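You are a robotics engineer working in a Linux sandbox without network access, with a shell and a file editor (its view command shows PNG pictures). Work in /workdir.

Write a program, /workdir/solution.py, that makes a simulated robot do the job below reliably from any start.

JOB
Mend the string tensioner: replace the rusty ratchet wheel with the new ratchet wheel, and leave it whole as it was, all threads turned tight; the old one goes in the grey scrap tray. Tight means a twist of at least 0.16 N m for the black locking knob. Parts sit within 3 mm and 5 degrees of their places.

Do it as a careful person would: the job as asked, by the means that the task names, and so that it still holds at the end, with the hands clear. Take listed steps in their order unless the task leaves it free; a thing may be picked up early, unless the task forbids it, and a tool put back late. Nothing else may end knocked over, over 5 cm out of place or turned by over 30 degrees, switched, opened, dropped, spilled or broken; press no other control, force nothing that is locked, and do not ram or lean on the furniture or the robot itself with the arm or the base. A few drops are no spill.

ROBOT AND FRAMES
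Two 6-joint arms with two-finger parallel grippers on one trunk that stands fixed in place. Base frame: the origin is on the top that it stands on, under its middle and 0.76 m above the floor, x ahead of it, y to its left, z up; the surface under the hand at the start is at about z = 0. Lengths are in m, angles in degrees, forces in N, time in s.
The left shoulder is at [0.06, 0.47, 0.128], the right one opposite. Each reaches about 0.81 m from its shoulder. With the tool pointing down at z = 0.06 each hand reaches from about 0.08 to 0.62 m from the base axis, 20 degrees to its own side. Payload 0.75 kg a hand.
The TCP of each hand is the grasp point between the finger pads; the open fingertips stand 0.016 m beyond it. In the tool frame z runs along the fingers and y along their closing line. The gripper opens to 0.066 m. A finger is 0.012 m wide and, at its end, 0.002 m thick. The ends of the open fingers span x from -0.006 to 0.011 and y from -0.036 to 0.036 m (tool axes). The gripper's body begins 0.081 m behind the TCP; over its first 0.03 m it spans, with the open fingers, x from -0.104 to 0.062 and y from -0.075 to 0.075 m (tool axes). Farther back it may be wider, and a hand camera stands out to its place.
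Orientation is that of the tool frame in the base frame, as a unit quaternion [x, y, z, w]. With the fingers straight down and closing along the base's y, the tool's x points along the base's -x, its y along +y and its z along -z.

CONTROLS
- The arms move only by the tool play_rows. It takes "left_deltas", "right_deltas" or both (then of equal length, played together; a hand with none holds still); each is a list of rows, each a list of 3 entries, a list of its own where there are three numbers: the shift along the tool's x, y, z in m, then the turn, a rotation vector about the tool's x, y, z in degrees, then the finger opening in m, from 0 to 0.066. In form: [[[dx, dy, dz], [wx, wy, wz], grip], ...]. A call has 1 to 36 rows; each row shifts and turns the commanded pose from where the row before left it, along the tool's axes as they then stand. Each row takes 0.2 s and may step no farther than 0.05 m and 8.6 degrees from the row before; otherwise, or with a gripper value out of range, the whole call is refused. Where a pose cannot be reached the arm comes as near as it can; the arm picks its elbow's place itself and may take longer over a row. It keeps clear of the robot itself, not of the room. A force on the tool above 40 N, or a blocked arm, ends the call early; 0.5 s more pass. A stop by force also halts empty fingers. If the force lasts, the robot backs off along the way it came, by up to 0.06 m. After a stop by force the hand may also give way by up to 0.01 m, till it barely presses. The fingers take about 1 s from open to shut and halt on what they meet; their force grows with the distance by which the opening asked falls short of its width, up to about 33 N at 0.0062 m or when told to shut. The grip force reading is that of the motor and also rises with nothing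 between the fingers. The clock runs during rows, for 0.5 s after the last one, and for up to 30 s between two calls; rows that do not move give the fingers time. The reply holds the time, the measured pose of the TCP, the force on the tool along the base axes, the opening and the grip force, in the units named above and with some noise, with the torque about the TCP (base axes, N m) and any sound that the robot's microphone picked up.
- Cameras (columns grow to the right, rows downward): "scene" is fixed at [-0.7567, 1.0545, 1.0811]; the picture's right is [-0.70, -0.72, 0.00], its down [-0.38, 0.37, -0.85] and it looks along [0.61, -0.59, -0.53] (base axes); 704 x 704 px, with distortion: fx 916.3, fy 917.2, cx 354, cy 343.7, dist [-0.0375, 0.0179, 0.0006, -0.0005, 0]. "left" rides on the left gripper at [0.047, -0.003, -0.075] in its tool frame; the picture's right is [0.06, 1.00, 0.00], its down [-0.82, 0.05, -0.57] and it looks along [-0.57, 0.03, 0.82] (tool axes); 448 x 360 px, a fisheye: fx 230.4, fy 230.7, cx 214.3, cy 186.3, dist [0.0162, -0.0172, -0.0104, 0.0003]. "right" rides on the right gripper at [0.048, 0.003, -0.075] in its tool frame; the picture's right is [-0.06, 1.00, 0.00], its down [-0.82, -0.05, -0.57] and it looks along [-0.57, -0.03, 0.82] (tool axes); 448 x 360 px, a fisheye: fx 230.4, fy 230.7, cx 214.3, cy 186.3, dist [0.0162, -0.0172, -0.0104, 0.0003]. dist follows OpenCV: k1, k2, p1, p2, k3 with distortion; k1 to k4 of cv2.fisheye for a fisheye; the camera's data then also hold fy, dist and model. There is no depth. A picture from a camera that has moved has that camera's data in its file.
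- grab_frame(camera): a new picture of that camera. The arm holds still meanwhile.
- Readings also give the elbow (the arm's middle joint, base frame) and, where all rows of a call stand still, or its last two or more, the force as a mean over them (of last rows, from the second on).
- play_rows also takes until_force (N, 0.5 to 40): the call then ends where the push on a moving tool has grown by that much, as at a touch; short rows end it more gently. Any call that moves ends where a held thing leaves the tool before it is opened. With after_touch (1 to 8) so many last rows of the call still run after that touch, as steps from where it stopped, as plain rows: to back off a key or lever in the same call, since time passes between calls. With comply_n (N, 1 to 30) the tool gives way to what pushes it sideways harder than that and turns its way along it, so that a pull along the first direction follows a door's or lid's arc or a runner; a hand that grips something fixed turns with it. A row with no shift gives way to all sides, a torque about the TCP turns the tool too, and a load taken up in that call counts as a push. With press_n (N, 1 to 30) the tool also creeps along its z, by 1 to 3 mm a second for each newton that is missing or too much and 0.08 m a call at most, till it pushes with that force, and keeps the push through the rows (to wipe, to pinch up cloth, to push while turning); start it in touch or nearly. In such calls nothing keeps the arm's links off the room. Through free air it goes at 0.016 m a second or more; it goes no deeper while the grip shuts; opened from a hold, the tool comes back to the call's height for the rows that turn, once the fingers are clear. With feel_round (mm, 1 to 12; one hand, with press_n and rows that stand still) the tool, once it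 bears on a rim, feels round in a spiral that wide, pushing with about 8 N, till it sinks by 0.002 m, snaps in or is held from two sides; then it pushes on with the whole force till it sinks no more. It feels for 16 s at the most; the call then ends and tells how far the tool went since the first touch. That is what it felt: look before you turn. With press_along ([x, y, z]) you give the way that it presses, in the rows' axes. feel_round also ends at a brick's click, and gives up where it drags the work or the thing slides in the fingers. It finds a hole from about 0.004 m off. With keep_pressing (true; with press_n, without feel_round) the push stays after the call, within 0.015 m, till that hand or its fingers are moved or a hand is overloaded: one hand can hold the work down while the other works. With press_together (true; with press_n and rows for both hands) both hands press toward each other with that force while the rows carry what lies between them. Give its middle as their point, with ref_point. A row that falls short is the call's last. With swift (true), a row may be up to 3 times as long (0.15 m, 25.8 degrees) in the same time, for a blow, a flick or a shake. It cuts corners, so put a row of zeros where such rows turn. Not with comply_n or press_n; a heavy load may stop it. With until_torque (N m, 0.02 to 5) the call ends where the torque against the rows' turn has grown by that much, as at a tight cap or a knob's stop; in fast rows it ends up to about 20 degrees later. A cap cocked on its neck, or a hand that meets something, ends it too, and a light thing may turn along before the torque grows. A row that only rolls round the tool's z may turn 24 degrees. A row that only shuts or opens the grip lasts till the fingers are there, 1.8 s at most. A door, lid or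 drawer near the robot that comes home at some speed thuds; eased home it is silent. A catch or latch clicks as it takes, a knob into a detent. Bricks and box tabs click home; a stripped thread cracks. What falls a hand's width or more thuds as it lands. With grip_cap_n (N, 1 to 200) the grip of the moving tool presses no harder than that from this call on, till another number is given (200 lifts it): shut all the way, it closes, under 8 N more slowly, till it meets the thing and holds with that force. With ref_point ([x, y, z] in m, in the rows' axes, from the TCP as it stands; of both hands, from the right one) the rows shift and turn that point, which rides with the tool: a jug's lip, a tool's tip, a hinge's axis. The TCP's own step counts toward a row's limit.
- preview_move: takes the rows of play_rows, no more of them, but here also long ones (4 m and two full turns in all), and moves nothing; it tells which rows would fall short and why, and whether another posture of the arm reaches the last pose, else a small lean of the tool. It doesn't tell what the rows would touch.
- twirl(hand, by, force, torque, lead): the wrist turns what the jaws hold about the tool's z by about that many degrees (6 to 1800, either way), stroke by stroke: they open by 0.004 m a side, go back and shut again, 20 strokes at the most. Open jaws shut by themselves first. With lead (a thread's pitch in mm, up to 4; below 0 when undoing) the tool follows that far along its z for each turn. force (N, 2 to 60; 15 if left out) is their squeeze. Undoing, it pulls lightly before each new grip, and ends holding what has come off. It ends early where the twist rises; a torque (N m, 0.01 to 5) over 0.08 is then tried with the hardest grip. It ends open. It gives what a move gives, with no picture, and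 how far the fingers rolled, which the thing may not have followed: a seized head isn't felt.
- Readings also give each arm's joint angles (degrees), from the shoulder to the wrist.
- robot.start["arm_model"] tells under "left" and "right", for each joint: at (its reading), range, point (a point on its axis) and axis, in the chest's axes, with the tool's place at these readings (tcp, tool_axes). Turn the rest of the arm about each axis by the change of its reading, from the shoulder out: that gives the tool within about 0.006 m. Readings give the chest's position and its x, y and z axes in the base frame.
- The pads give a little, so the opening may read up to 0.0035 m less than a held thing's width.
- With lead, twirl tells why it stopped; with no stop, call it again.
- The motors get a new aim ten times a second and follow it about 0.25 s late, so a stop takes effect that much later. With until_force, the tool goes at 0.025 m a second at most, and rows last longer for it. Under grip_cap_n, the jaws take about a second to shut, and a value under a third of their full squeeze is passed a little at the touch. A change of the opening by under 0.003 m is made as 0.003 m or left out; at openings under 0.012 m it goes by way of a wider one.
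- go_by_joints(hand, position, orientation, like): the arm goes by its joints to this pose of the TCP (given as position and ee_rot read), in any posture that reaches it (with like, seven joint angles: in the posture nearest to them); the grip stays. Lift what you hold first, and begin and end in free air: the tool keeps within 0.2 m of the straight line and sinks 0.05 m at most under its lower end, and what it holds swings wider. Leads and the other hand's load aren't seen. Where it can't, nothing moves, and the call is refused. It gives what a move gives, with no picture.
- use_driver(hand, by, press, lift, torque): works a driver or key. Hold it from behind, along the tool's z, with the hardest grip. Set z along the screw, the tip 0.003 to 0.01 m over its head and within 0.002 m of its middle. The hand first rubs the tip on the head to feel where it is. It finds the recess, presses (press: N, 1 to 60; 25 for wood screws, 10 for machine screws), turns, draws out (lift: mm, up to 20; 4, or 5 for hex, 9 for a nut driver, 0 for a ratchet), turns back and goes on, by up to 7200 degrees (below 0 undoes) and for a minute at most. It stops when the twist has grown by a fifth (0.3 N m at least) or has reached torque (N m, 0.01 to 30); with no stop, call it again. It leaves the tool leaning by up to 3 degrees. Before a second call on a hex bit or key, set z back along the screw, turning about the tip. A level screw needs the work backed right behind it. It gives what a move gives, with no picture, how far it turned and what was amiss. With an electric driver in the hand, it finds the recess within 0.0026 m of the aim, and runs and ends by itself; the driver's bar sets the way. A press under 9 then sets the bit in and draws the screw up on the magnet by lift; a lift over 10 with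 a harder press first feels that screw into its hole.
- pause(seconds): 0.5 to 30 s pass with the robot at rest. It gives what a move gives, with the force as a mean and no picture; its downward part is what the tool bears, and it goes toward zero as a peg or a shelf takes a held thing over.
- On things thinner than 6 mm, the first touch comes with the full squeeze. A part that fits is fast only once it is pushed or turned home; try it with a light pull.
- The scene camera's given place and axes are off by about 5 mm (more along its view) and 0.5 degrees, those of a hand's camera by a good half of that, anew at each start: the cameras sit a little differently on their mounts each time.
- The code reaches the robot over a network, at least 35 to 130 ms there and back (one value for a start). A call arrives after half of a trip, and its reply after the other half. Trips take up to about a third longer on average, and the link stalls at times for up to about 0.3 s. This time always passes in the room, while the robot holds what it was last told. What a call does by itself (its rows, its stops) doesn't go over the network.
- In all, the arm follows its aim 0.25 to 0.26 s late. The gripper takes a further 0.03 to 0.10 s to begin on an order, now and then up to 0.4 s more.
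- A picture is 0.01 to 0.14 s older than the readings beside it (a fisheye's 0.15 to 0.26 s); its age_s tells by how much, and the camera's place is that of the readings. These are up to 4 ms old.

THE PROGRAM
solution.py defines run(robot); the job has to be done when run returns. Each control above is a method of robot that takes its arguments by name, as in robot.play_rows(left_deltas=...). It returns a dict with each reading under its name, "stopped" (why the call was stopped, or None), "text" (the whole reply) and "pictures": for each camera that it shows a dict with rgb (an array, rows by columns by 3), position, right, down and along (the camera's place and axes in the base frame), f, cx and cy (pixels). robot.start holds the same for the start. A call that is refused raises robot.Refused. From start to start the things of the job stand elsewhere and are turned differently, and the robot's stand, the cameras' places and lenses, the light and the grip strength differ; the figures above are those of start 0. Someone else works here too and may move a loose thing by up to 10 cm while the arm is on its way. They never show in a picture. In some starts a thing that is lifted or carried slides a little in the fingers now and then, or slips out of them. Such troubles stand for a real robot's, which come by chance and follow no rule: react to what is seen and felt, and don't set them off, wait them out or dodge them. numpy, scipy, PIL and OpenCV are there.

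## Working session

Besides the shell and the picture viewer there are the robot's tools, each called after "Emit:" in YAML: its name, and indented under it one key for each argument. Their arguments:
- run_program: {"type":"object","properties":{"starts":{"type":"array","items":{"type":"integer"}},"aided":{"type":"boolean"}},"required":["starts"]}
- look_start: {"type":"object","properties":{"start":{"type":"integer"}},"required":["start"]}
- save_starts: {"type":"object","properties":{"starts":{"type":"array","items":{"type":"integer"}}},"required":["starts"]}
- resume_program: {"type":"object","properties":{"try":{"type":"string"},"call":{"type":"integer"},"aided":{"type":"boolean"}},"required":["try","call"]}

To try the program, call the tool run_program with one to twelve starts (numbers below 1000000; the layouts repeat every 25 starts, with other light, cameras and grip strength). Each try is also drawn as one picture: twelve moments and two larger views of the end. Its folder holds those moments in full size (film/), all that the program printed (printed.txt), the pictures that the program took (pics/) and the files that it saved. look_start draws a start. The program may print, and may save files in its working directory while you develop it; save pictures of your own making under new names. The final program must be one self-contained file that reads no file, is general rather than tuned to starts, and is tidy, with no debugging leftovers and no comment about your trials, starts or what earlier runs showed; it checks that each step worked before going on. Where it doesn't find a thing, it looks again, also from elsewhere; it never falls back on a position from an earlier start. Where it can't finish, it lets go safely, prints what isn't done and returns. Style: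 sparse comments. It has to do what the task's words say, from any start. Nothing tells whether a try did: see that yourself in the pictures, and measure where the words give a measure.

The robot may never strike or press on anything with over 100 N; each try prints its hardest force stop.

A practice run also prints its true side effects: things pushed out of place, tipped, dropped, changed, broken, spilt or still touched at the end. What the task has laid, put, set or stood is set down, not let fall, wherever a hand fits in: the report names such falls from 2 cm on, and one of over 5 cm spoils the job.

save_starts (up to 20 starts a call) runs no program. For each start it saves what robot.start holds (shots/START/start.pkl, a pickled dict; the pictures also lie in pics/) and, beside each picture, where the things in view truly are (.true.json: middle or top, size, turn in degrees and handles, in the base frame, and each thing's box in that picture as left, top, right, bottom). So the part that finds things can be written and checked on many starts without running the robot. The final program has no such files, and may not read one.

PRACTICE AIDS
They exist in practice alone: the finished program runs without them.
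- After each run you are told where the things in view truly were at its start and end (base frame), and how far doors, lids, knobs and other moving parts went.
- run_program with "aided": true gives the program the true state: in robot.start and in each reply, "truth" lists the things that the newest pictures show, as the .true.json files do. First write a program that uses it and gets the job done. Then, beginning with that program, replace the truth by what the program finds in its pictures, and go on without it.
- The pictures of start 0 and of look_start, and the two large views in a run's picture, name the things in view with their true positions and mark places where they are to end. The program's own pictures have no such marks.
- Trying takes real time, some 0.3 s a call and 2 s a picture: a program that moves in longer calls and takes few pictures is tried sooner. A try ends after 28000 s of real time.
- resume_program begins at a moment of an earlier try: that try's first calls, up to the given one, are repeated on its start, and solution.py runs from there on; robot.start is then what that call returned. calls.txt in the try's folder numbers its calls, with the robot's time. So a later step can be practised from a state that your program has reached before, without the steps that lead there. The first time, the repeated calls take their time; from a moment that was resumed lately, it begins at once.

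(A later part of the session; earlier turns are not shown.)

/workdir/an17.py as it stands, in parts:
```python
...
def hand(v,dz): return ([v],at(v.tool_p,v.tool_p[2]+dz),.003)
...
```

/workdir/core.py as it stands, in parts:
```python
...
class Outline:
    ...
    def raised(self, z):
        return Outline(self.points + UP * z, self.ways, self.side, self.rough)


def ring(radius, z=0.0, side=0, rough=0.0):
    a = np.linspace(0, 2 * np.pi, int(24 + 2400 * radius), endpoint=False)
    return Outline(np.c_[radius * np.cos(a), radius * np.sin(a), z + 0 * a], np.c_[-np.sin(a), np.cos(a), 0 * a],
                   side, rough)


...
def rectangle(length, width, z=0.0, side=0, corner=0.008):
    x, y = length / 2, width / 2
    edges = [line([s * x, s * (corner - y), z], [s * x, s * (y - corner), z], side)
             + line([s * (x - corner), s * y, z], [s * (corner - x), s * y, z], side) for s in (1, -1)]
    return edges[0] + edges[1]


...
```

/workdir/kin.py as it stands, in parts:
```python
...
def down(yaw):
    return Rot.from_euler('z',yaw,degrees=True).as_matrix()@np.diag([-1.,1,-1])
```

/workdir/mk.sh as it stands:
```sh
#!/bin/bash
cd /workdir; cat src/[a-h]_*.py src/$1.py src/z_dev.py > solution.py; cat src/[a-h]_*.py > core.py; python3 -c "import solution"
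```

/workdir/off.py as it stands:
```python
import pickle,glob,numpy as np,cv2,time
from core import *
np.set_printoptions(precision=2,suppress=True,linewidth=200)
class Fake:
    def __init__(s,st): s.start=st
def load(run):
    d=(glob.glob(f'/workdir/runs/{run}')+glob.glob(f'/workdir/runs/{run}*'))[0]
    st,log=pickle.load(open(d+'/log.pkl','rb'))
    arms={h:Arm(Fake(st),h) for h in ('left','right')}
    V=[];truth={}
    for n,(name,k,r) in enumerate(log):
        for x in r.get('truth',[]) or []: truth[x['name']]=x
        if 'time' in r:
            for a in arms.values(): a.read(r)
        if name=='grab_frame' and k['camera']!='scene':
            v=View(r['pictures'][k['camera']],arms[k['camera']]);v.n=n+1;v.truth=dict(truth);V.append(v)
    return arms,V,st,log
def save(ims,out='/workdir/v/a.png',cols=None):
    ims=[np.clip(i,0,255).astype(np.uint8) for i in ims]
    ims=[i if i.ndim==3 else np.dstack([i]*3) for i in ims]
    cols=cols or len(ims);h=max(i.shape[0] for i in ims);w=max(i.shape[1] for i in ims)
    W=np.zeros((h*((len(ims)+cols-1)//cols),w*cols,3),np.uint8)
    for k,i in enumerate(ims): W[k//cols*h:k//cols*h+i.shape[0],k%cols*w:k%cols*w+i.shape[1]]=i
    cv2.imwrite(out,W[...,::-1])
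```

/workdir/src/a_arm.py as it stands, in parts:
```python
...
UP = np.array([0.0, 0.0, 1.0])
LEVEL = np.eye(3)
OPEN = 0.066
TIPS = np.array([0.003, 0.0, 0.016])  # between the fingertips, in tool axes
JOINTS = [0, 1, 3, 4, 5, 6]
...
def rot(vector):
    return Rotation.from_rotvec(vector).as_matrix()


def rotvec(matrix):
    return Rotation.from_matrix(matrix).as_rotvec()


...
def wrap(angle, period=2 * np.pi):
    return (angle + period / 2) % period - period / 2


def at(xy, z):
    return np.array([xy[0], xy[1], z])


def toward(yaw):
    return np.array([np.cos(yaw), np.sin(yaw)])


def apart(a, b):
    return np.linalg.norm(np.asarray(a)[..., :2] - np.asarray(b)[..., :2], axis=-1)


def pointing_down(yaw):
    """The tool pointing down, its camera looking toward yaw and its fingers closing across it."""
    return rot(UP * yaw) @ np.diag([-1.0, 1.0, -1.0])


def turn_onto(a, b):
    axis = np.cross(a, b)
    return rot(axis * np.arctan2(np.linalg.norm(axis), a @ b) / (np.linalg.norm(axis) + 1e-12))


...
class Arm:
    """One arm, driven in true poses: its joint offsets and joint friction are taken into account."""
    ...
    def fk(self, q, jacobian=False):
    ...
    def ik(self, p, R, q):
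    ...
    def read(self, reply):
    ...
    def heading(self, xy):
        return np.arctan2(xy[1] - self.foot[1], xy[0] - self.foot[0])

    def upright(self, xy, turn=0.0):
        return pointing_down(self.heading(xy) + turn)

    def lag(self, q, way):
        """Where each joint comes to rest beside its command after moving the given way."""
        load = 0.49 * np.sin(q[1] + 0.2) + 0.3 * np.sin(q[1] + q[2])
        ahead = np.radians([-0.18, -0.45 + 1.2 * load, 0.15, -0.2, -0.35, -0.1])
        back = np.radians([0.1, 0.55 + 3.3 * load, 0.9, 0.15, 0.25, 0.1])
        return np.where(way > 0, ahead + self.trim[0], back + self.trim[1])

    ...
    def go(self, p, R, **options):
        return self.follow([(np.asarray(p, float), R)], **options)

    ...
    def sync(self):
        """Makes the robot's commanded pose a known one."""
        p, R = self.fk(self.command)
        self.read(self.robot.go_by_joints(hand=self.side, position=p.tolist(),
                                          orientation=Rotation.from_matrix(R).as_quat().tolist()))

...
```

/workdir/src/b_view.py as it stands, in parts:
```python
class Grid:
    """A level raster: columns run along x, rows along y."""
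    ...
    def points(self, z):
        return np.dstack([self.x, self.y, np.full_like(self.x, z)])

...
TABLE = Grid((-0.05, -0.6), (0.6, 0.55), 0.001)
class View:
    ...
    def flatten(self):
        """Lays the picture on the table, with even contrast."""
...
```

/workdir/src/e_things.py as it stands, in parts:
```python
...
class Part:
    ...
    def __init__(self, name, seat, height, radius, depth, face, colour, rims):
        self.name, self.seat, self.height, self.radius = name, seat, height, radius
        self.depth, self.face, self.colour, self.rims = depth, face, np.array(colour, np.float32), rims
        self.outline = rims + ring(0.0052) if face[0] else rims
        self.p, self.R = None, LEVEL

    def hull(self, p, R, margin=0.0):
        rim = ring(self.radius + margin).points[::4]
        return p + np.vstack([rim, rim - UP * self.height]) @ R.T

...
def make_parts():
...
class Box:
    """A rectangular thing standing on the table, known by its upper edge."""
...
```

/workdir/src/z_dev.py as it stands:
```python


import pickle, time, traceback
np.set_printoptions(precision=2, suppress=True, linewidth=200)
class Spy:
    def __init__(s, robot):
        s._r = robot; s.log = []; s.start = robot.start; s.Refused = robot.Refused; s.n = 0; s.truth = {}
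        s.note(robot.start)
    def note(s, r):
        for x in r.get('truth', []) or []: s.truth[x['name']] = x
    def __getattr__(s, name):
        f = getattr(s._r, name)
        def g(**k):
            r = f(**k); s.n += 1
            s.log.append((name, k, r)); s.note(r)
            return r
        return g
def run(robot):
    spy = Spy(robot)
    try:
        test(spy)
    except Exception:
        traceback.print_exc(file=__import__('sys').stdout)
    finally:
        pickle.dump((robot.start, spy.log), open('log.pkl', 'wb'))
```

View /workdir/v/a.png

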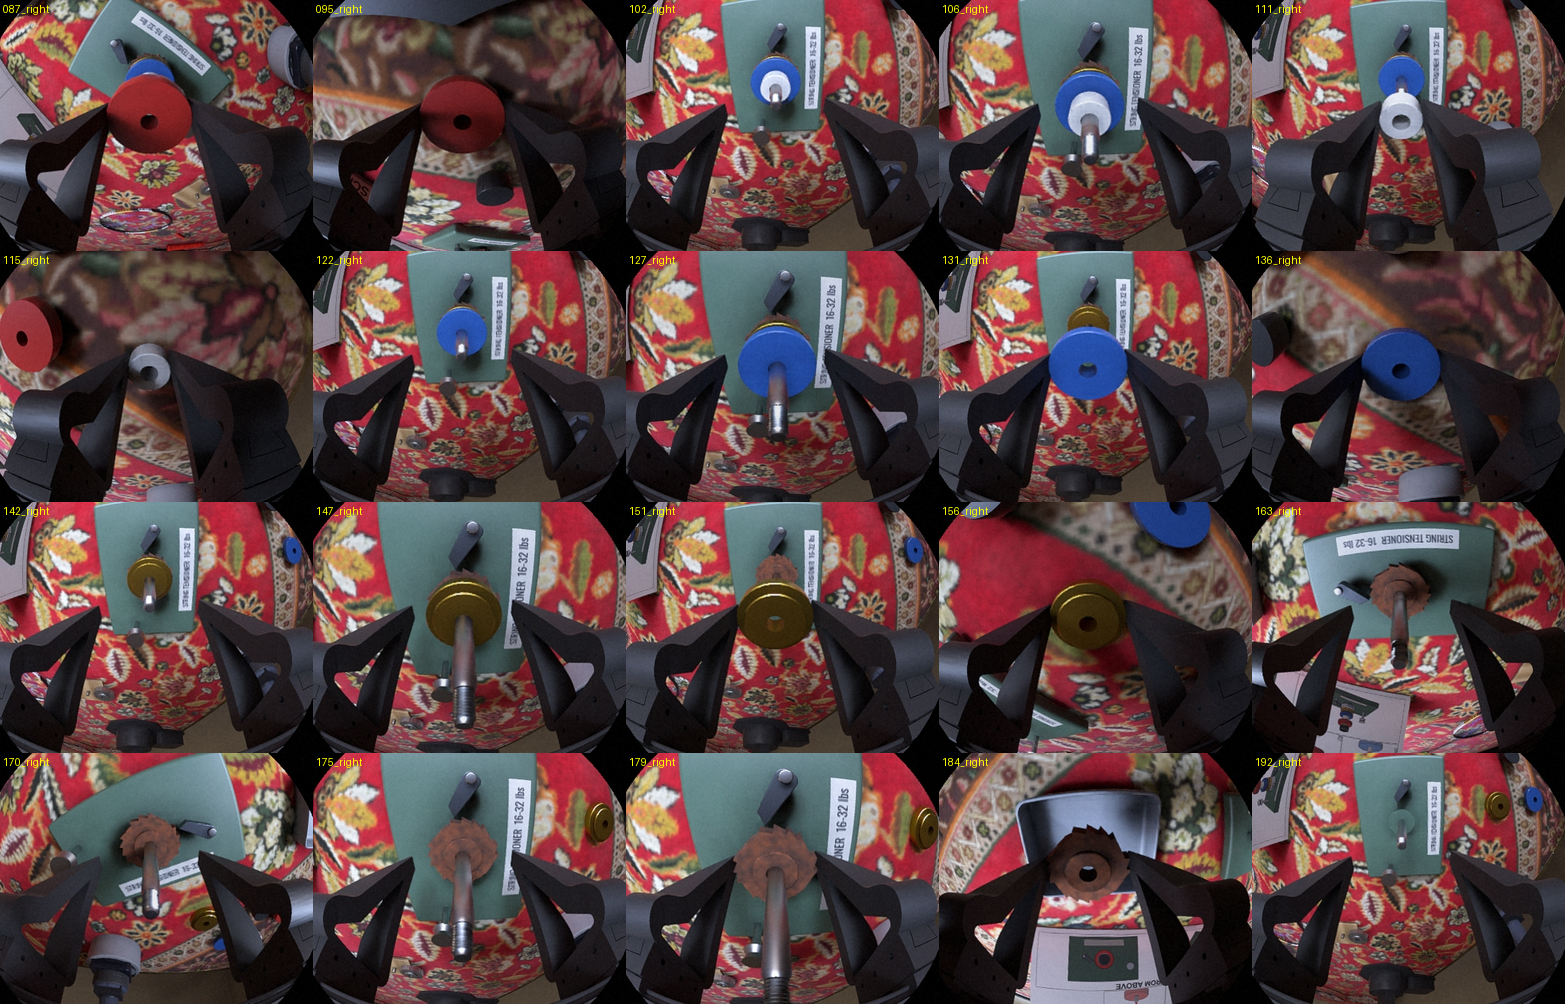

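```bash
cd /workdir && ls shots | head -30 | tr '\n' ' '; ls shots/0 shots/0/pics; python3 - <<'E'
import json,glob,numpy as np
for s in range(25):
    f=glob.glob(f'/workdir/shots/{s}/pics/*scene*.true.json')
    if not f: continue
    d=json.load(open(f[0])); 
    L=d if isinstance(d,list) else d.get('things',d)
    T={x['name']:x for x in L}
    def c(n): 
        x=T.get(n); 
        return '(%.3f %.3f %.3f y%4.0f t%2.0f)'%(*x['centre'],x['yaw'],x['tilt']) if x else '-'
    b=np.array(T['tensioner base']['centre'][:2]) if 'tensioner base' in T else np.zeros(2)
    order=[n.split()[0] for n in sorted([n for n in T if n in('rusty ratchet wheel','brass drum half','blue drum half','white nylon collar','red hand wheel','black locking knob')],key=lambda n:T[n]['centre'][2])]
    print(s,'B',c('tensioner base'),'T',c('grey scrap tray'),'W',c('new ratchet wheel'),'P',c('spare part board'),'dL %.3f dR %.3f'%(np.linalg.norm(b-[.06,.47]),np.linalg.norm(b-[.06,-.47])),''.join(o[:2] for o in order))
E
```

```text
0 1 10 11 12 13 14 15 16 17 18 19 2 20 21 22 23 24 25 26 27 28 29 3 30 31 32 33 34 35 shots/0:
pics
start.pkl

shots/0/pics:
000_left.json
000_left.png
000_left.true.json
000_right.json
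000_right.png
000_right.true.json
000_scene.json
000_scene.png
000_scene.true.json
0 B (0.290 -0.054 0.061 y -76 t 0) T (0.295 -0.330 0.016 y-114 t 0) W (0.217 0.250 0.016 y   8 t 0) P (0.244 0.222 0.010 y -98 t 0) dL 0.572 dR 0.475 rubrblwhrebl
1 B (0.191 -0.048 0.061 y -97 t 0) T (0.219 -0.351 0.016 y -58 t 0) W (0.123 0.212 0.015 y 118 t 0) P (0.169 0.207 0.010 y -67 t 0) dL 0.534 dR 0.442 rubrblwhrebl
2 B (0.200 -0.021 0.061 y -57 t 0) T (0.235 -0.272 0.016 y -56 t 0) W (0.198 0.234 0.015 y  53 t17) P - dL 0.511 dR 0.470 rubrblwhrebl
3 B (0.178 0.022 0.061 y-106 t 0) T (0.264 -0.348 0.016 y-110 t 0) W (0.160 0.214 0.016 y -70 t 0) P (0.191 0.208 0.010 y -94 t 0) dL 0.463 dR 0.506 rubrblwhrebl
4 B (0.229 0.041 0.061 y-119 t 0) T (0.343 -0.312 0.016 y -93 t 0) W (0.297 0.283 0.015 y 126 t 0) P (0.255 0.250 0.010 y -99 t 0) dL 0.461 dR 0.538 rubrblwhrebl
5 B (0.207 -0.035 0.061 y-145 t 0) T (0.311 -0.327 0.016 y -86 t 0) W (0.206 0.230 0.015 y-122 t17) P (0.261 0.233 0.010 y-112 t 0) dL 0.526 dR 0.459 rubrblwhrebl
6 B (0.164 -0.066 0.061 y -76 t 0) T (0.305 -0.309 0.016 y -91 t 0) W (0.227 0.272 0.015 y -77 t 0) P (0.273 0.267 0.010 y -67 t 0) dL 0.546 dR 0.417 rubrblwhrebl
7 B (0.202 -0.097 0.061 y-101 t 0) T (0.299 -0.337 0.016 y -63 t 0) W (0.241 0.255 0.016 y -43 t 0) P (0.212 0.246 0.010 y-124 t 0) dL 0.585 dR 0.399 rubrblwhrebl
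8 B (0.198 -0.083 0.061 y -38 t 0) T (0.196 -0.324 0.016 y-107 t 0) W (0.170 0.236 0.014 y  33 t15) P - dL 0.570 dR 0.411 rubrblwhrebl
9 B (0.230 -0.052 0.061 y -63 t 0) T (0.315 -0.302 0.016 y -78 t 0) W (0.218 0.247 0.015 y  39 t 0) P (0.256 0.265 0.010 y -67 t 0) dL 0.549 dR 0.451 rubrblwhrebl
10 B (0.250 -0.098 0.061 y -96 t 0) T (0.300 -0.324 0.016 y -75 t 0) W (0.216 0.254 0.016 y 103 t 0) P (0.250 0.234 0.010 y -75 t 0) dL 0.599 dR 0.418 rubrblwhrebl
11 B (0.246 -0.001 0.061 y-100 t 0) T (0.240 -0.300 0.016 y -77 t 0) W (0.245 0.280 0.014 y  -2 t15) P - dL 0.506 dR 0.505 rubrblwhrebl
12 B (0.195 -0.133 0.061 y-123 t 0) T (0.240 -0.352 0.016 y -77 t 0) W (0.151 0.239 0.016 y-132 t 0) P - dL 0.618 dR 0.363 rubrblwhrebl
13 B (0.195 -0.065 0.061 y-109 t 0) T (0.367 -0.310 0.016 y -68 t 0) W (0.275 0.186 0.015 y   0 t 0) P (0.308 0.154 0.010 y -81 t 0) dL 0.552 dR 0.427 rubrblwhrebl
14 B (0.233 0.030 0.061 y -97 t 0) T (0.292 -0.267 0.016 y -68 t 0) W (0.292 0.231 0.015 y  58 t17) P (0.231 0.243 0.010 y -55 t 0) dL 0.473 dR 0.529 rubrblwhrebl
15 B (0.183 0.042 0.061 y-101 t 0) T (0.157 -0.296 0.016 y-109 t 0) W (0.143 0.269 0.013 y  62 t14) P - dL 0.445 dR 0.527 rubrblwhrebl
16 B (0.166 -0.082 0.061 y-118 t 0) T (0.231 -0.394 0.016 y-117 t 0) W (0.238 0.144 0.016 y -15 t 0) P - dL 0.562 dR 0.402 rubrblwhrebl
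17 B (0.306 -0.106 0.061 y-128 t 0) T (0.334 -0.359 0.016 y -99 t 0) W (0.295 0.156 0.014 y  71 t16) P (0.265 0.198 0.010 y -63 t 0) dL 0.626 dR 0.439 rubrblwhrebl
18 B (0.219 -0.142 0.061 y -87 t 0) T (0.348 -0.333 0.016 y -83 t 0) W (0.286 0.180 0.015 y 177 t 0) P (0.252 0.226 0.010 y-104 t 0) dL 0.632 dR 0.365 rubrblwhrebl
19 B (0.237 0.041 0.061 y -56 t 0) T (0.293 -0.277 0.016 y -62 t 0) W (0.275 0.280 0.016 y  35 t 0) P (0.256 0.247 0.010 y -90 t 0) dL 0.464 dR 0.541 rubrblwhrebl
20 B (0.219 -0.024 0.061 y -42 t 0) T (0.320 -0.330 0.016 y -72 t 0) W (0.242 0.274 0.015 y  38 t 0) P (0.264 0.231 0.010 y -87 t 0) dL 0.519 dR 0.473 rubrblwhrebl
21 B (0.197 -0.030 0.061 y-113 t 0) T (0.298 -0.289 0.016 y -68 t 0) W (0.208 0.231 0.015 y -77 t 0) P (0.230 0.272 0.010 y -93 t 0) dL 0.518 dR 0.461 rubrblwhrebl
22 B (0.148 -0.068 0.061 y -79 t 0) T (0.215 -0.284 0.016 y -71 t 0) W (0.198 0.281 0.016 y -96 t 0) P (0.157 0.276 0.010 y -71 t 0) dL 0.545 dR 0.412 rubrblwhrebl
23 B (0.244 -0.080 0.061 y-165 t 0) T (0.312 -0.276 0.016 y -75 t 0) W (0.292 0.233 0.015 y  13 t 0) P (0.256 0.262 0.010 y -83 t 0) dL 0.580 dR 0.431 rubrblwhrebl
24 B (0.169 -0.111 0.061 y -83 t 0) T (0.289 -0.325 0.016 y -80 t 0) W (0.223 0.224 0.016 y -82 t 0) P (0.223 0.224 0.010 y -82 t 0) dL 0.591 dR 0.375 rubrblwhrebl
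```

```bash
cd /workdir && cat > an21.py <<'E'
from off import *
S=pickle.load(open('v/S.pkl','rb'))
def bare(views):
    best=np.zeros(TABLE.x.shape,np.float32)
    for v in views: v.flatten()
    F=[cv2.GaussianBlur(v.flat.astype(np.float32)-128,(0,0),1.0) for v in views]
    box=lambda a:cv2.blur(a,(21,21))
    for i in range(len(views)):
        for j in range(i):
            a,b=views[i],views[j]
            if apart(a.t,b.t)<0.06: continue
            n=box(F[i]*F[j])/np.sqrt((box(F[i]**2)+30)*(box(F[j]**2)+30))
            best=np.maximum(best,n*(a.flat_seen&b.flat_seen))
    return best
ims=[]
for s,d in S.items():
    t=time.time();m=np.maximum(bare(d['right']),bare(d['left']));print(time.time()-t)
    im=np.dstack([m*255]*3); im[m<0.6]*=[1,0.3,0.3]
    ims.append(cv2.resize(im.transpose(1,0,2)[::-1,::-1].copy(),None,fx=0.5,fy=0.5,interpolation=cv2.INTER_AREA))
save(ims,cols=3)
E
python3 an21.py
```

```text
1.9702019691467285
2.0193748474121094
1.9693307876586914
1.8677608966827393
1.8192846775054932
2.119424343109131
1.992445945739746
```

View /workdir/v/a.png

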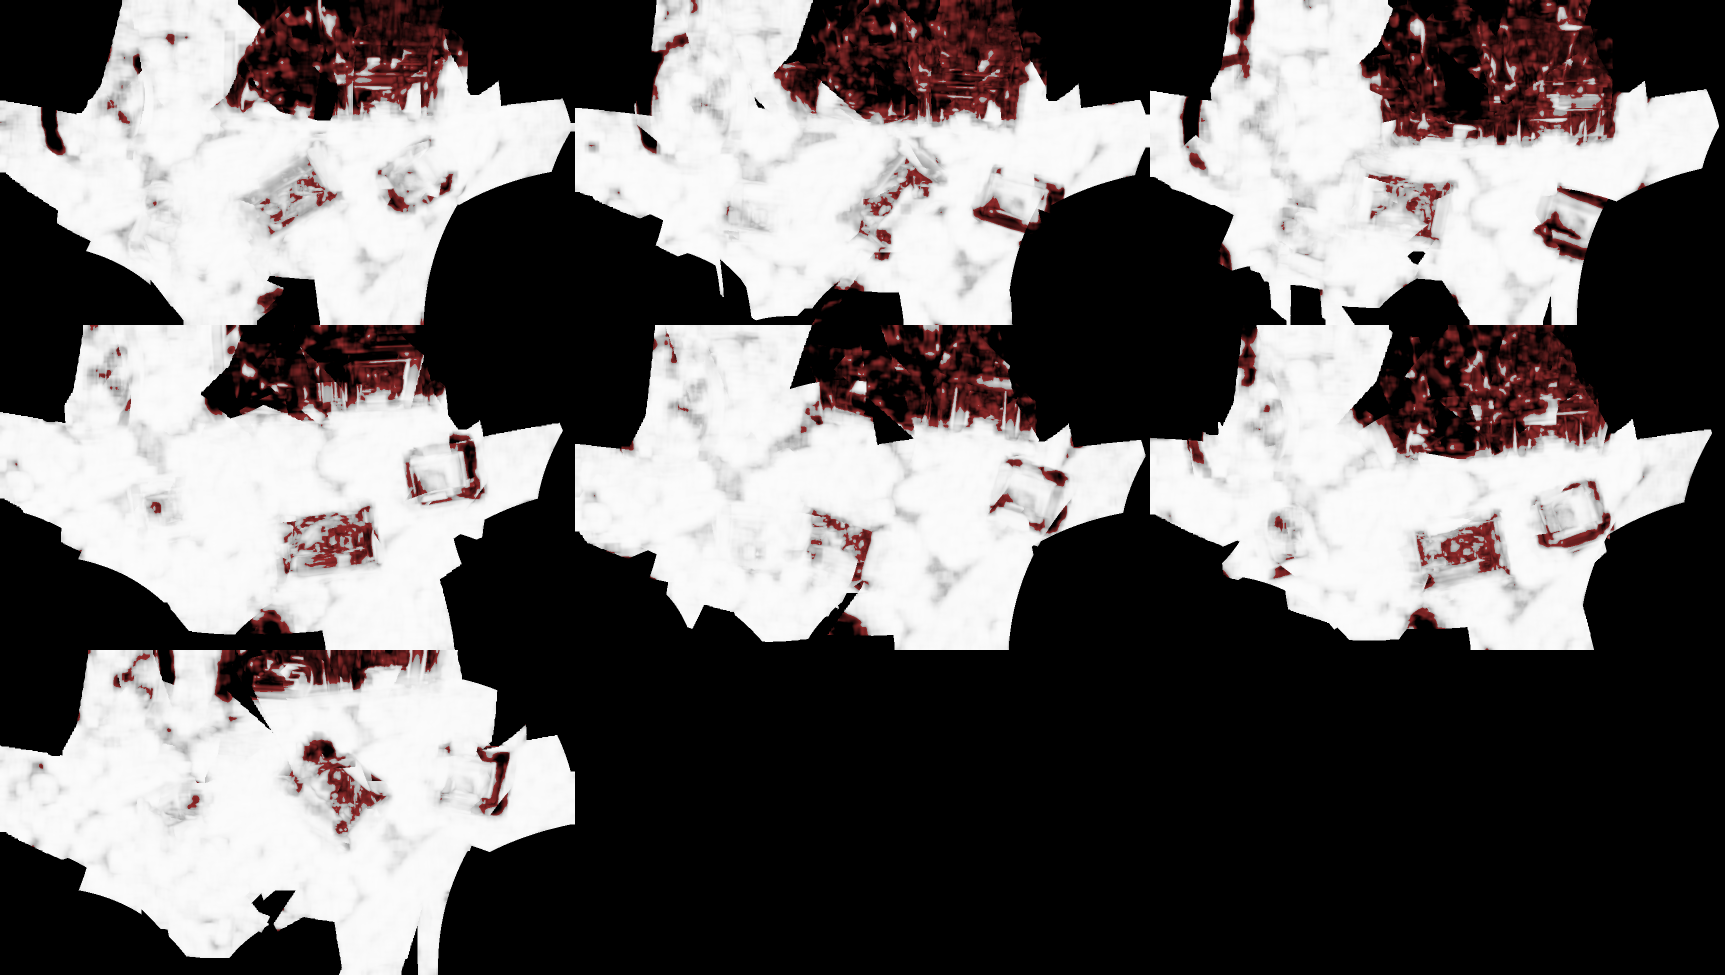

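```bash
cd /workdir && cat > an22.py <<'E'
from off import *
st=pickle.load(open('shots/0/start.pkl','rb'))
A=Arm(Fake(st),'right');print(np.degrees(A.limits),A.points,A.foot)
for z in (0.02,0.075,0.125,0.15,0.165,0.2,0.25):
    q=A.q.copy();o=[]
    for d in (0.12,0.15,0.18,0.3,0.5,0.53,0.54,0.55,0.56,0.57,0.58,0.59,0.6,0.61):
        xy=A.foot[:2]+d*toward(1.2)
        try: q=A.ik(at(xy,z),A.upright(xy),q);o.append('%.2f:%d/%d/%d'%(d,*np.degrees(q[[1,2,4]])))
        except Trouble: break
    print(z,' '.join(o))
E
python3 an22.py
cat > src/t8.py <<'E'

def test(robot):
    A = Arm(robot, 'right'); A.sync()
    A.go([0.2,-0.25,0.2], A.upright([0.2,-0.25]), step=0.045)
    p0, R0 = A.fk(A.command)
    first = True
    for z in (0.02, 0.17):
      for bearing in (0, -45, -80):
        out = []
        for turn in (-90, 0, 90):
            ok = None
            for r in np.arange(0.2, 0.07, -0.02):
                p = at(r*toward(np.radians(bearing)), z); R = A.upright(p, np.radians(turn))
                t = robot.preview_move(right_deltas=[[(R0.T@(p-p0)).tolist(), np.degrees(rotvec(R0.T@R)).tolist(), 0.066]])['text']
                if first: print(t); first = False; good = t[:25]
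                if t[:25] != good: break
                ok = round(r,2)
            out.append(ok)
        print(z, bearing, out)
    print(t)
E
./mk.sh t8
```

```text
[[-175.  175.]
 [-104.   70.]
 [   2.  178.]
 [-175.  175.]
 [-105.  126.]
 [-175.  175.]] [[ 0.06 -0.47  0.08]
 [ 0.06 -0.47  0.13]
 [ 0.09 -0.47  0.43]
 [ 0.29 -0.46  0.47]
 [ 0.39 -0.45  0.48]
 [ 0.39 -0.45  0.38]] [ 0.06 -0.47  0.  ]
0.02 0.12:-32/162/49 0.15:-23/157/46 0.18:-17/152/44 0.30:3/128/47 0.50:35/77/67 0.53:41/66/72 0.54:44/61/74 0.55:46/57/76 0.56:49/52/78 0.57:52/46/81 0.58:55/39/84 0.59:60/30/89
0.075 0.12:-42/154/67 0.15:-33/150/63 0.18:-26/146/60 0.30:-3/124/58 0.50:32/72/75 0.53:38/60/80 0.54:41/56/82 0.55:44/51/84 0.56:47/45/87 0.57:50/38/90 0.58:55/29/95
0.125 0.12:-46/146/79 0.15:-38/143/75 0.18:-31/139/72 0.30:-7/118/68 0.50:30/66/83 0.53:37/53/89 0.54:40/48/91 0.55:43/41/94 0.56:47/34/97 0.57:54/22/103
0.15 0.12:-47/142/84 0.15:-39/138/81 0.18:-32/134/78 0.30:-8/115/73 0.50:29/62/88 0.53:37/48/94 0.54:41/42/96 0.55:45/34/100 0.56:51/23/105
0.165 0.12:-47/139/87 0.15:-40/136/84 0.18:-33/132/81 0.30:-9/113/76 0.50:29/59/91 0.53:38/44/97 0.54:41/37/100 0.55:46/28/104
0.2 0.12:-47/132/94 0.15:-40/129/91 0.18:-34/126/88 0.30:-10/107/83 0.50:30/51/98 0.53:41/32/106 0.54:48/18/113
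0.25 0.12:-45/122/103 0.15:-39/119/100 0.18:-33/116/97 0.30:-11/98/93 0.50:35/33/111
```

Emit:
run_program:
  starts: [0]
  aided: true

```text
start 0: the program ran to its end; ended at 20 s after 122 calls; force stops 0; side effects: none; picture: runs/013_start0/film.png
truly, at the start (base frame, m): tensioner base middle [0.29, -0.054, 0.061], turned -76.0 degrees; new ratchet wheel middle [0.217, 0.25, 0.016], turned 8.0 degrees; brass drum half middle [0.29, -0.054, 0.052], turned -76.0 degrees; blue drum half middle [0.29, -0.054, 0.066], turned -76.0 degrees; white nylon collar middle [0.29, -0.054, 0.081], turned -76.0 degrees; red hand wheel middle [0.29, -0.054, 0.098], turned -76.0 degrees; black locking knob middle [0.29, -0.054, 0.12], turned -76.0 degrees; rusty ratchet wheel middle [0.29, -0.054, 0.038], turned -76.0 degrees; winder scrap top [0.295, -0.33, 0.004], turned -114.0 degrees; string hook middle [0.403, 0.603, 0.006], turned 96.0 degrees; stringing awl middle [0.396, 0.667, 0.006], turned 70.0 degrees; grey scrap tray middle [0.295, -0.33, 0.016], turned -114.0 degrees; purple racket string middle [0.64, 0.457, 0.001]; spare part board middle [0.244, 0.222, 0.01], turned -98.0 degrees; torn-off packet strip middle [0.614, 0.664, 0.0], its own corners [[0.663, 0.64, 0.0], [0.669, 0.658, 0.0], [0.565, 0.688, 0.0], [0.56, 0.67, 0.0]], 100% lying open; clipper lever middle [0.508, 0.772, 0.013], turned to -0.0 degrees (shut 0.0, open 16.0)
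truly, at the end (base frame, m): tensioner base middle [0.29, -0.054, 0.061], turned -76.0 degrees; new ratchet wheel middle [0.217, 0.25, 0.016], turned 8.0 degrees; brass drum half middle [0.29, -0.054, 0.052], turned -76.0 degrees; blue drum half middle [0.29, -0.054, 0.066], turned -76.0 degrees; white nylon collar middle [0.29, -0.054, 0.081], turned -76.0 degrees; red hand wheel middle [0.29, -0.054, 0.098], turned -76.0 degrees; black locking knob middle [0.29, -0.054, 0.12], turned -76.0 degrees; rusty ratchet wheel middle [0.29, -0.054, 0.038], turned -76.0 degrees; winder scrap top [0.295, -0.33, 0.004], turned -114.0 degrees; grey scrap tray middle [0.295, -0.33, 0.016], turned -114.0 degrees; string hook middle [0.403, 0.603, 0.006], turned 96.0 degrees; stringing awl middle [0.396, 0.667, 0.006], turned 70.0 degrees; purple racket string middle [0.64, 0.457, 0.001]; tensioner leaflet middle [0.536, -0.09, 0.133], turned -85.0 degrees; spare part board middle [0.244, 0.222, 0.01], turned -98.0 degrees; torn-off packet strip middle [0.614, 0.664, 0.0], its own corners [[0.663, 0.64, 0.0], [0.669, 0.658, 0.0], [0.565, 0.688, 0.0], [0.56, 0.67, 0.0]], 100% lying open
truly, parts that move: clipper lever turns from 0 (shut) to 16 (open) degrees: -0 at the start, -0 to -0 on the way, -0 at the end
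every row is in reach
0.02 0 [np.float64(0.1), np.float64(0.12), np.float64(0.12)]
0.02 -45 [np.float64(0.1), np.float64(0.1), np.float64(0.1)]
0.02 -80 [np.float64(0.12), np.float64(0.14), np.float64(0.12)]
0.17 0 [np.float64(0.08), np.float64(0.08), np.float64(0.08)]
0.17 -45 [np.float64(0.08), np.float64(0.08), np.float64(0.08)]
0.17 -80 [np.float64(0.08), np.float64(0.08), np.float64(0.08)]
every row is in reach
```

```bash
cd /workdir && python3 - <<'E'
import re
s=open('src/a_arm.py').read()
s=s.replace('''OPEN = 0.066
''','''DOWN = np.diag([-1.0, 1.0, -1.0])
OPEN = 0.066
''')
s=s.replace("return rot(UP * yaw) @ np.diag([-1.0, 1.0, -1.0])","return rot(UP * yaw) @ DOWN")
s=s.replace('''    def lag(self, q, way):''','''    def lean_and_turn(self, p, R):
        lean = turn_onto(-UP, R[:, 2])
        ahead = -(lean.T @ R)[:, 0]
        return rotvec(lean), wrap(np.arctan2(ahead[1], ahead[0]) - self.heading(p))

    def distance(self, xy):
        return apart(xy, self.foot + self.errors[8:11])

    def beyond(self, xy, z):
        """How far a place lies outside the reach of the hand pointing down."""
        return self.distance(xy) - np.interp(z, [0.075, 0.165, 0.2, 0.25], [0.578, 0.55, 0.53, 0.495])

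    def nearest(self, xy, z):
        shift = np.clip(0.0, self.beyond(xy, z), self.distance(xy) - 0.16)
        return at(xy[:2] - shift * toward(self.heading(xy)), z)

    def lag(self, q, way):''')
open('src/a_arm.py','w').write(s)
s=open('src/d_calibrate.py').read()
s+='''

def bare_cloth(views):
    """Where views from different places agree on the table's level, so that nothing stands there."""
    def mean(image):
        return cv2.blur(image, (21, 21))

    for view in views:
        view.flatten()
    flats = [cv2.GaussianBlur(view.flat.astype(np.float32) - 128, (0, 0), 1.0) for view in views]
    flats = [flat / np.sqrt(mean(flat * flat) + 30) for flat in flats]
    bare = np.zeros(TABLE.x.shape, np.uint8)
    for i, a in enumerate(views):
        for j, b in enumerate(views[:i]):
            if apart(a.t, b.t) > 0.06:
                bare |= (mean(flats[i] * flats[j]) > 0.55) & a.flat_seen & b.flat_seen
    return bare
'''
open('src/d_calibrate.py','w').write(s)
E
cat > src/f_bench.py <<'E'


HOVER, LOW = 0.165, 0.075  # heights of the TCP over the spindle and over the open table


def hand_gap(points, p, R, inner):
    """About how near the open hand comes to some points; its fingers will close in to inner."""
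    x, y, z = ((points - p) @ R).T
    back = TIPS[2] - z
    finger = np.max([-back, np.abs(x - TIPS[0]) - 0.006 - 0.1 * back, inner - np.abs(y),
                     0.85 * (np.abs(y) - 0.036 - 0.6 * back)], 0)
    body = np.max([z + 0.07, np.abs(x + 0.021) - 0.083, np.abs(y) - 0.075], 0)
    return np.minimum(finger, body).min()


def slab(low, high, z):
    return Grid(low, np.add(high, 0.001), 0.004).points(z).reshape(-1, 3)


class Bench:
    """What is known of the things on the table."""

    def __init__(self):
        self.parts = make_parts()
        self.base = Box("tensioner base", 0.1885, 0.123, 0.019, -1, 0.008)
        self.tray = Box("grey scrap tray", 0.118, 0.098, 0.031, 0, 0.012)
        self.board = Box("spare part board", 0.09, 0.09, 0.008, -1, 0.004)
        self.spindle = None
        self.bare = np.zeros(TABLE.x.shape, np.uint8)

    def safe_height(self, xy):
        return np.clip(HOVER - 1.1 * (apart(xy, self.spindle) - 0.06), LOW, HOVER)

    def on_spindle(self, part):
        return part.p is not None and apart(part.p, self.spindle) < 0.01

    def seat(self, part):
        return at(self.spindle, part.seat + part.height)

    def others(self, part):
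        return [other for other in self.parts if other is not part and other.p is not None]

    def obstacles(self, part):
        """Clouds of points on all that stands round a part."""
        base, tray, board = self.base, self.tray, self.board
        clouds = [other.hull(other.p, other.R) for other in self.others(part)]
        clouds += [at(part.p, 0.0) + slab((-0.05, -0.05), (0.05, 0.05), 0.0),
                   at(self.spindle, 0.0) + np.vstack([ring(0.005, z).points for z in np.arange(0.02, 0.125, 0.01)]),
                   base.p + slab(-base.size / 2, base.size / 2, 0.0) @ base.R.T,
                   tray.p + np.vstack([tray.edge.points, tray.edge.raised(-0.015).points]) @ tray.R.T]
        if board.p is not None:
            clouds += [board.p + slab(-board.size / 2, board.size / 2, 0.0) @ board.R.T,
                       board.p + ring(0.005, 0.012).points]
        return clouds

    def grip_axes(self, arm, part):
        """The tool's axes for taking a part."""
        if self.on_spindle(part):
            return self.spindle_axes(arm)
        clouds, choices = self.obstacles(part), []
        for turn in np.radians(np.arange(-135, 136, 7.5)):
            R = turn_onto(UP, part.R[:, 2]) @ arm.upright(part.p, turn)
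            p = part.p - R @ part.grip
            crowding = sum(np.exp(-hand_gap(cloud, p, R, part.radius - 0.002) / 0.005) for cloud in clouds)
            choices.append((crowding + 0.02 * turn ** 2, turn, R))
        return min(choices)[2]

    def spindle_axes(self, arm):
        """Fingers across the base, where they miss its pawl and post."""
        return arm.upright(self.spindle, wrap(self.base.yaw - arm.heading(self.spindle), np.pi))

    def free_spot(self, part, arms, near):
        """A bare place for a part that these arms reach, as near to another as may be."""
        xy = TABLE.points(0.0)[::4, ::4, :2]
        room = cv2.distanceTransform(self.bare, cv2.DIST_L2, 5)[::4, ::4] * TABLE.cell
        gaps = [room - 0.035, apart(xy, (0, 0)) - 0.16, apart(xy, self.spindle) - 0.14, xy[..., 0] - 0.04]
        gaps += [box.distance(xy) - part.radius - 0.028 for box in (self.base, self.tray, self.board)
                 if box.p is not None]
        gaps += [apart(xy, other.p) - other.radius - part.radius - 0.03 for other in self.others(part)]
        for arm in arms:
            gaps += [arm.distance(xy) - 0.17, -5 * (arm.beyond(xy, LOW) + 0.008)]
        cost = apart(xy, near) + sum((np.minimum(gap, 0) / 0.015) ** 2 for gap in gaps)
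        return xy[np.unravel_index(np.argmin(cost), cost.shape)].astype(float)
E
python3 - <<'E'
s=open('/workdir/src/e_things.py').read()
s=s.replace('''        self.depth, self.face, self.colour, self.rims = depth, face, np.array(colour, np.float32), rims
''','''        self.face, self.colour, self.rims = face, np.array(colour, np.float32), rims
        # Where its top lies in the hand. The knob, which has no hole, sits on the wrist's axis.
        self.grip = TIPS * [face[0] > 0, 0, 1] - UP * depth
''')
open('/workdir/src/e_things.py','w').write(s)
E
./mk.sh t8; cat > an23.py <<'E'
from off import *
import json
ims=[]
for s in range(25):
    st=pickle.load(open(f'shots/{s}/start.pkl','rb'));L,A=Arm(Fake(st),'left'),Arm(Fake(st),'right')
    T={}
    for f in glob.glob(f'shots/{s}/pics/*.true.json'):
        d=json.load(open(f));T.update({x['name']:x for x in (d if isinstance(d,list) else d['things'])})
    B=Bench();B.bare[:]=1;B.bare[0,0]=0
    for b in (B.base,B.tray,B.board):
        if b.name in T: b.p=at(T[b.name]['centre'],b.height);b.R=rot(UP*np.radians(T[b.name]['yaw']))
    B.spindle=B.base.p[:2]
    B.bare[TABLE.x>B.spindle[0]+0.14]=0
    im=np.full((330,520,3),255,np.uint8);px=lambda p:(int((0.3-p[1])*650),int((0.45-p[0])*650))
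    for b in (B.base,B.tray,B.board):
        if b.p is not None:
            for p in b.p+b.edge.points@b.R.T: cv2.circle(im,px(p),1,(0,0,0),-1)
    cv2.circle(im,px((0,0)),26,(0,0,0),1);cv2.circle(im,px(A.foot),50,(0,0,0),1)
    for part in B.parts[:1:-1]:
        xy=B.free_spot(part,[A],(0.1,-0.2));part.p=at(xy,part.height);cv2.circle(im,px(xy),int(part.radius*650),(0,0,255),2)
    if L.beyond(B.spindle,HOVER)>-0.01:
        xy=B.free_spot(B.parts[1],[L,A],B.spindle);cv2.circle(im,px(xy),17,(255,0,0),2)
        print(s,'relay',xy*1000,'dL %.3f dR %.3f base gap %.3f'%(L.distance(xy),A.distance(xy),B.base.distance(xy)))
    cv2.putText(im,str(s),(5,20),0,0.7,(0,0,0),2);cv2.rectangle(im,(0,0),(519,329),(0,0,0));ims.append(cv2.resize(im,None,fx=0.6,fy=0.6,interpolation=cv2.INTER_AREA))
save(ims,cols=5)
E
python3 an23.py
```

```text
0 relay [150.   -55.97] dL 0.534 dR 0.424 base gap 0.075
6 relay [266.    32.03] dL 0.484 dR 0.543 base gap 0.061
7 relay [234.    48.03] dL 0.457 dR 0.546 base gap 0.054
8 relay [214.    56.03] dL 0.442 dR 0.548 base gap 0.058
9 relay [162.    80.03] dL 0.403 dR 0.560 base gap 0.054
10 relay [278.    48.03] dL 0.475 dR 0.562 base gap 0.054
12 relay [274.    -7.97] dL 0.524 dR 0.509 base gap 0.054
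13 relay [134.    88.03] dL 0.389 dR 0.563 base gap 0.055
16 relay [230.    52.03] dL 0.451 dR 0.549 base gap 0.054
17 relay [190.   -27.97] dL 0.515 dR 0.461 base gap 0.078
18 relay [218.     8.03] dL 0.488 dR 0.504 base gap 0.056
22 relay [250.    28.03] dL 0.481 dR 0.533 base gap 0.057
23 relay [198.    52.03] dL 0.440 dR 0.540 base gap 0.078
24 relay [274.   -15.97] dL 0.531 dR 0.502 base gap 0.054
```

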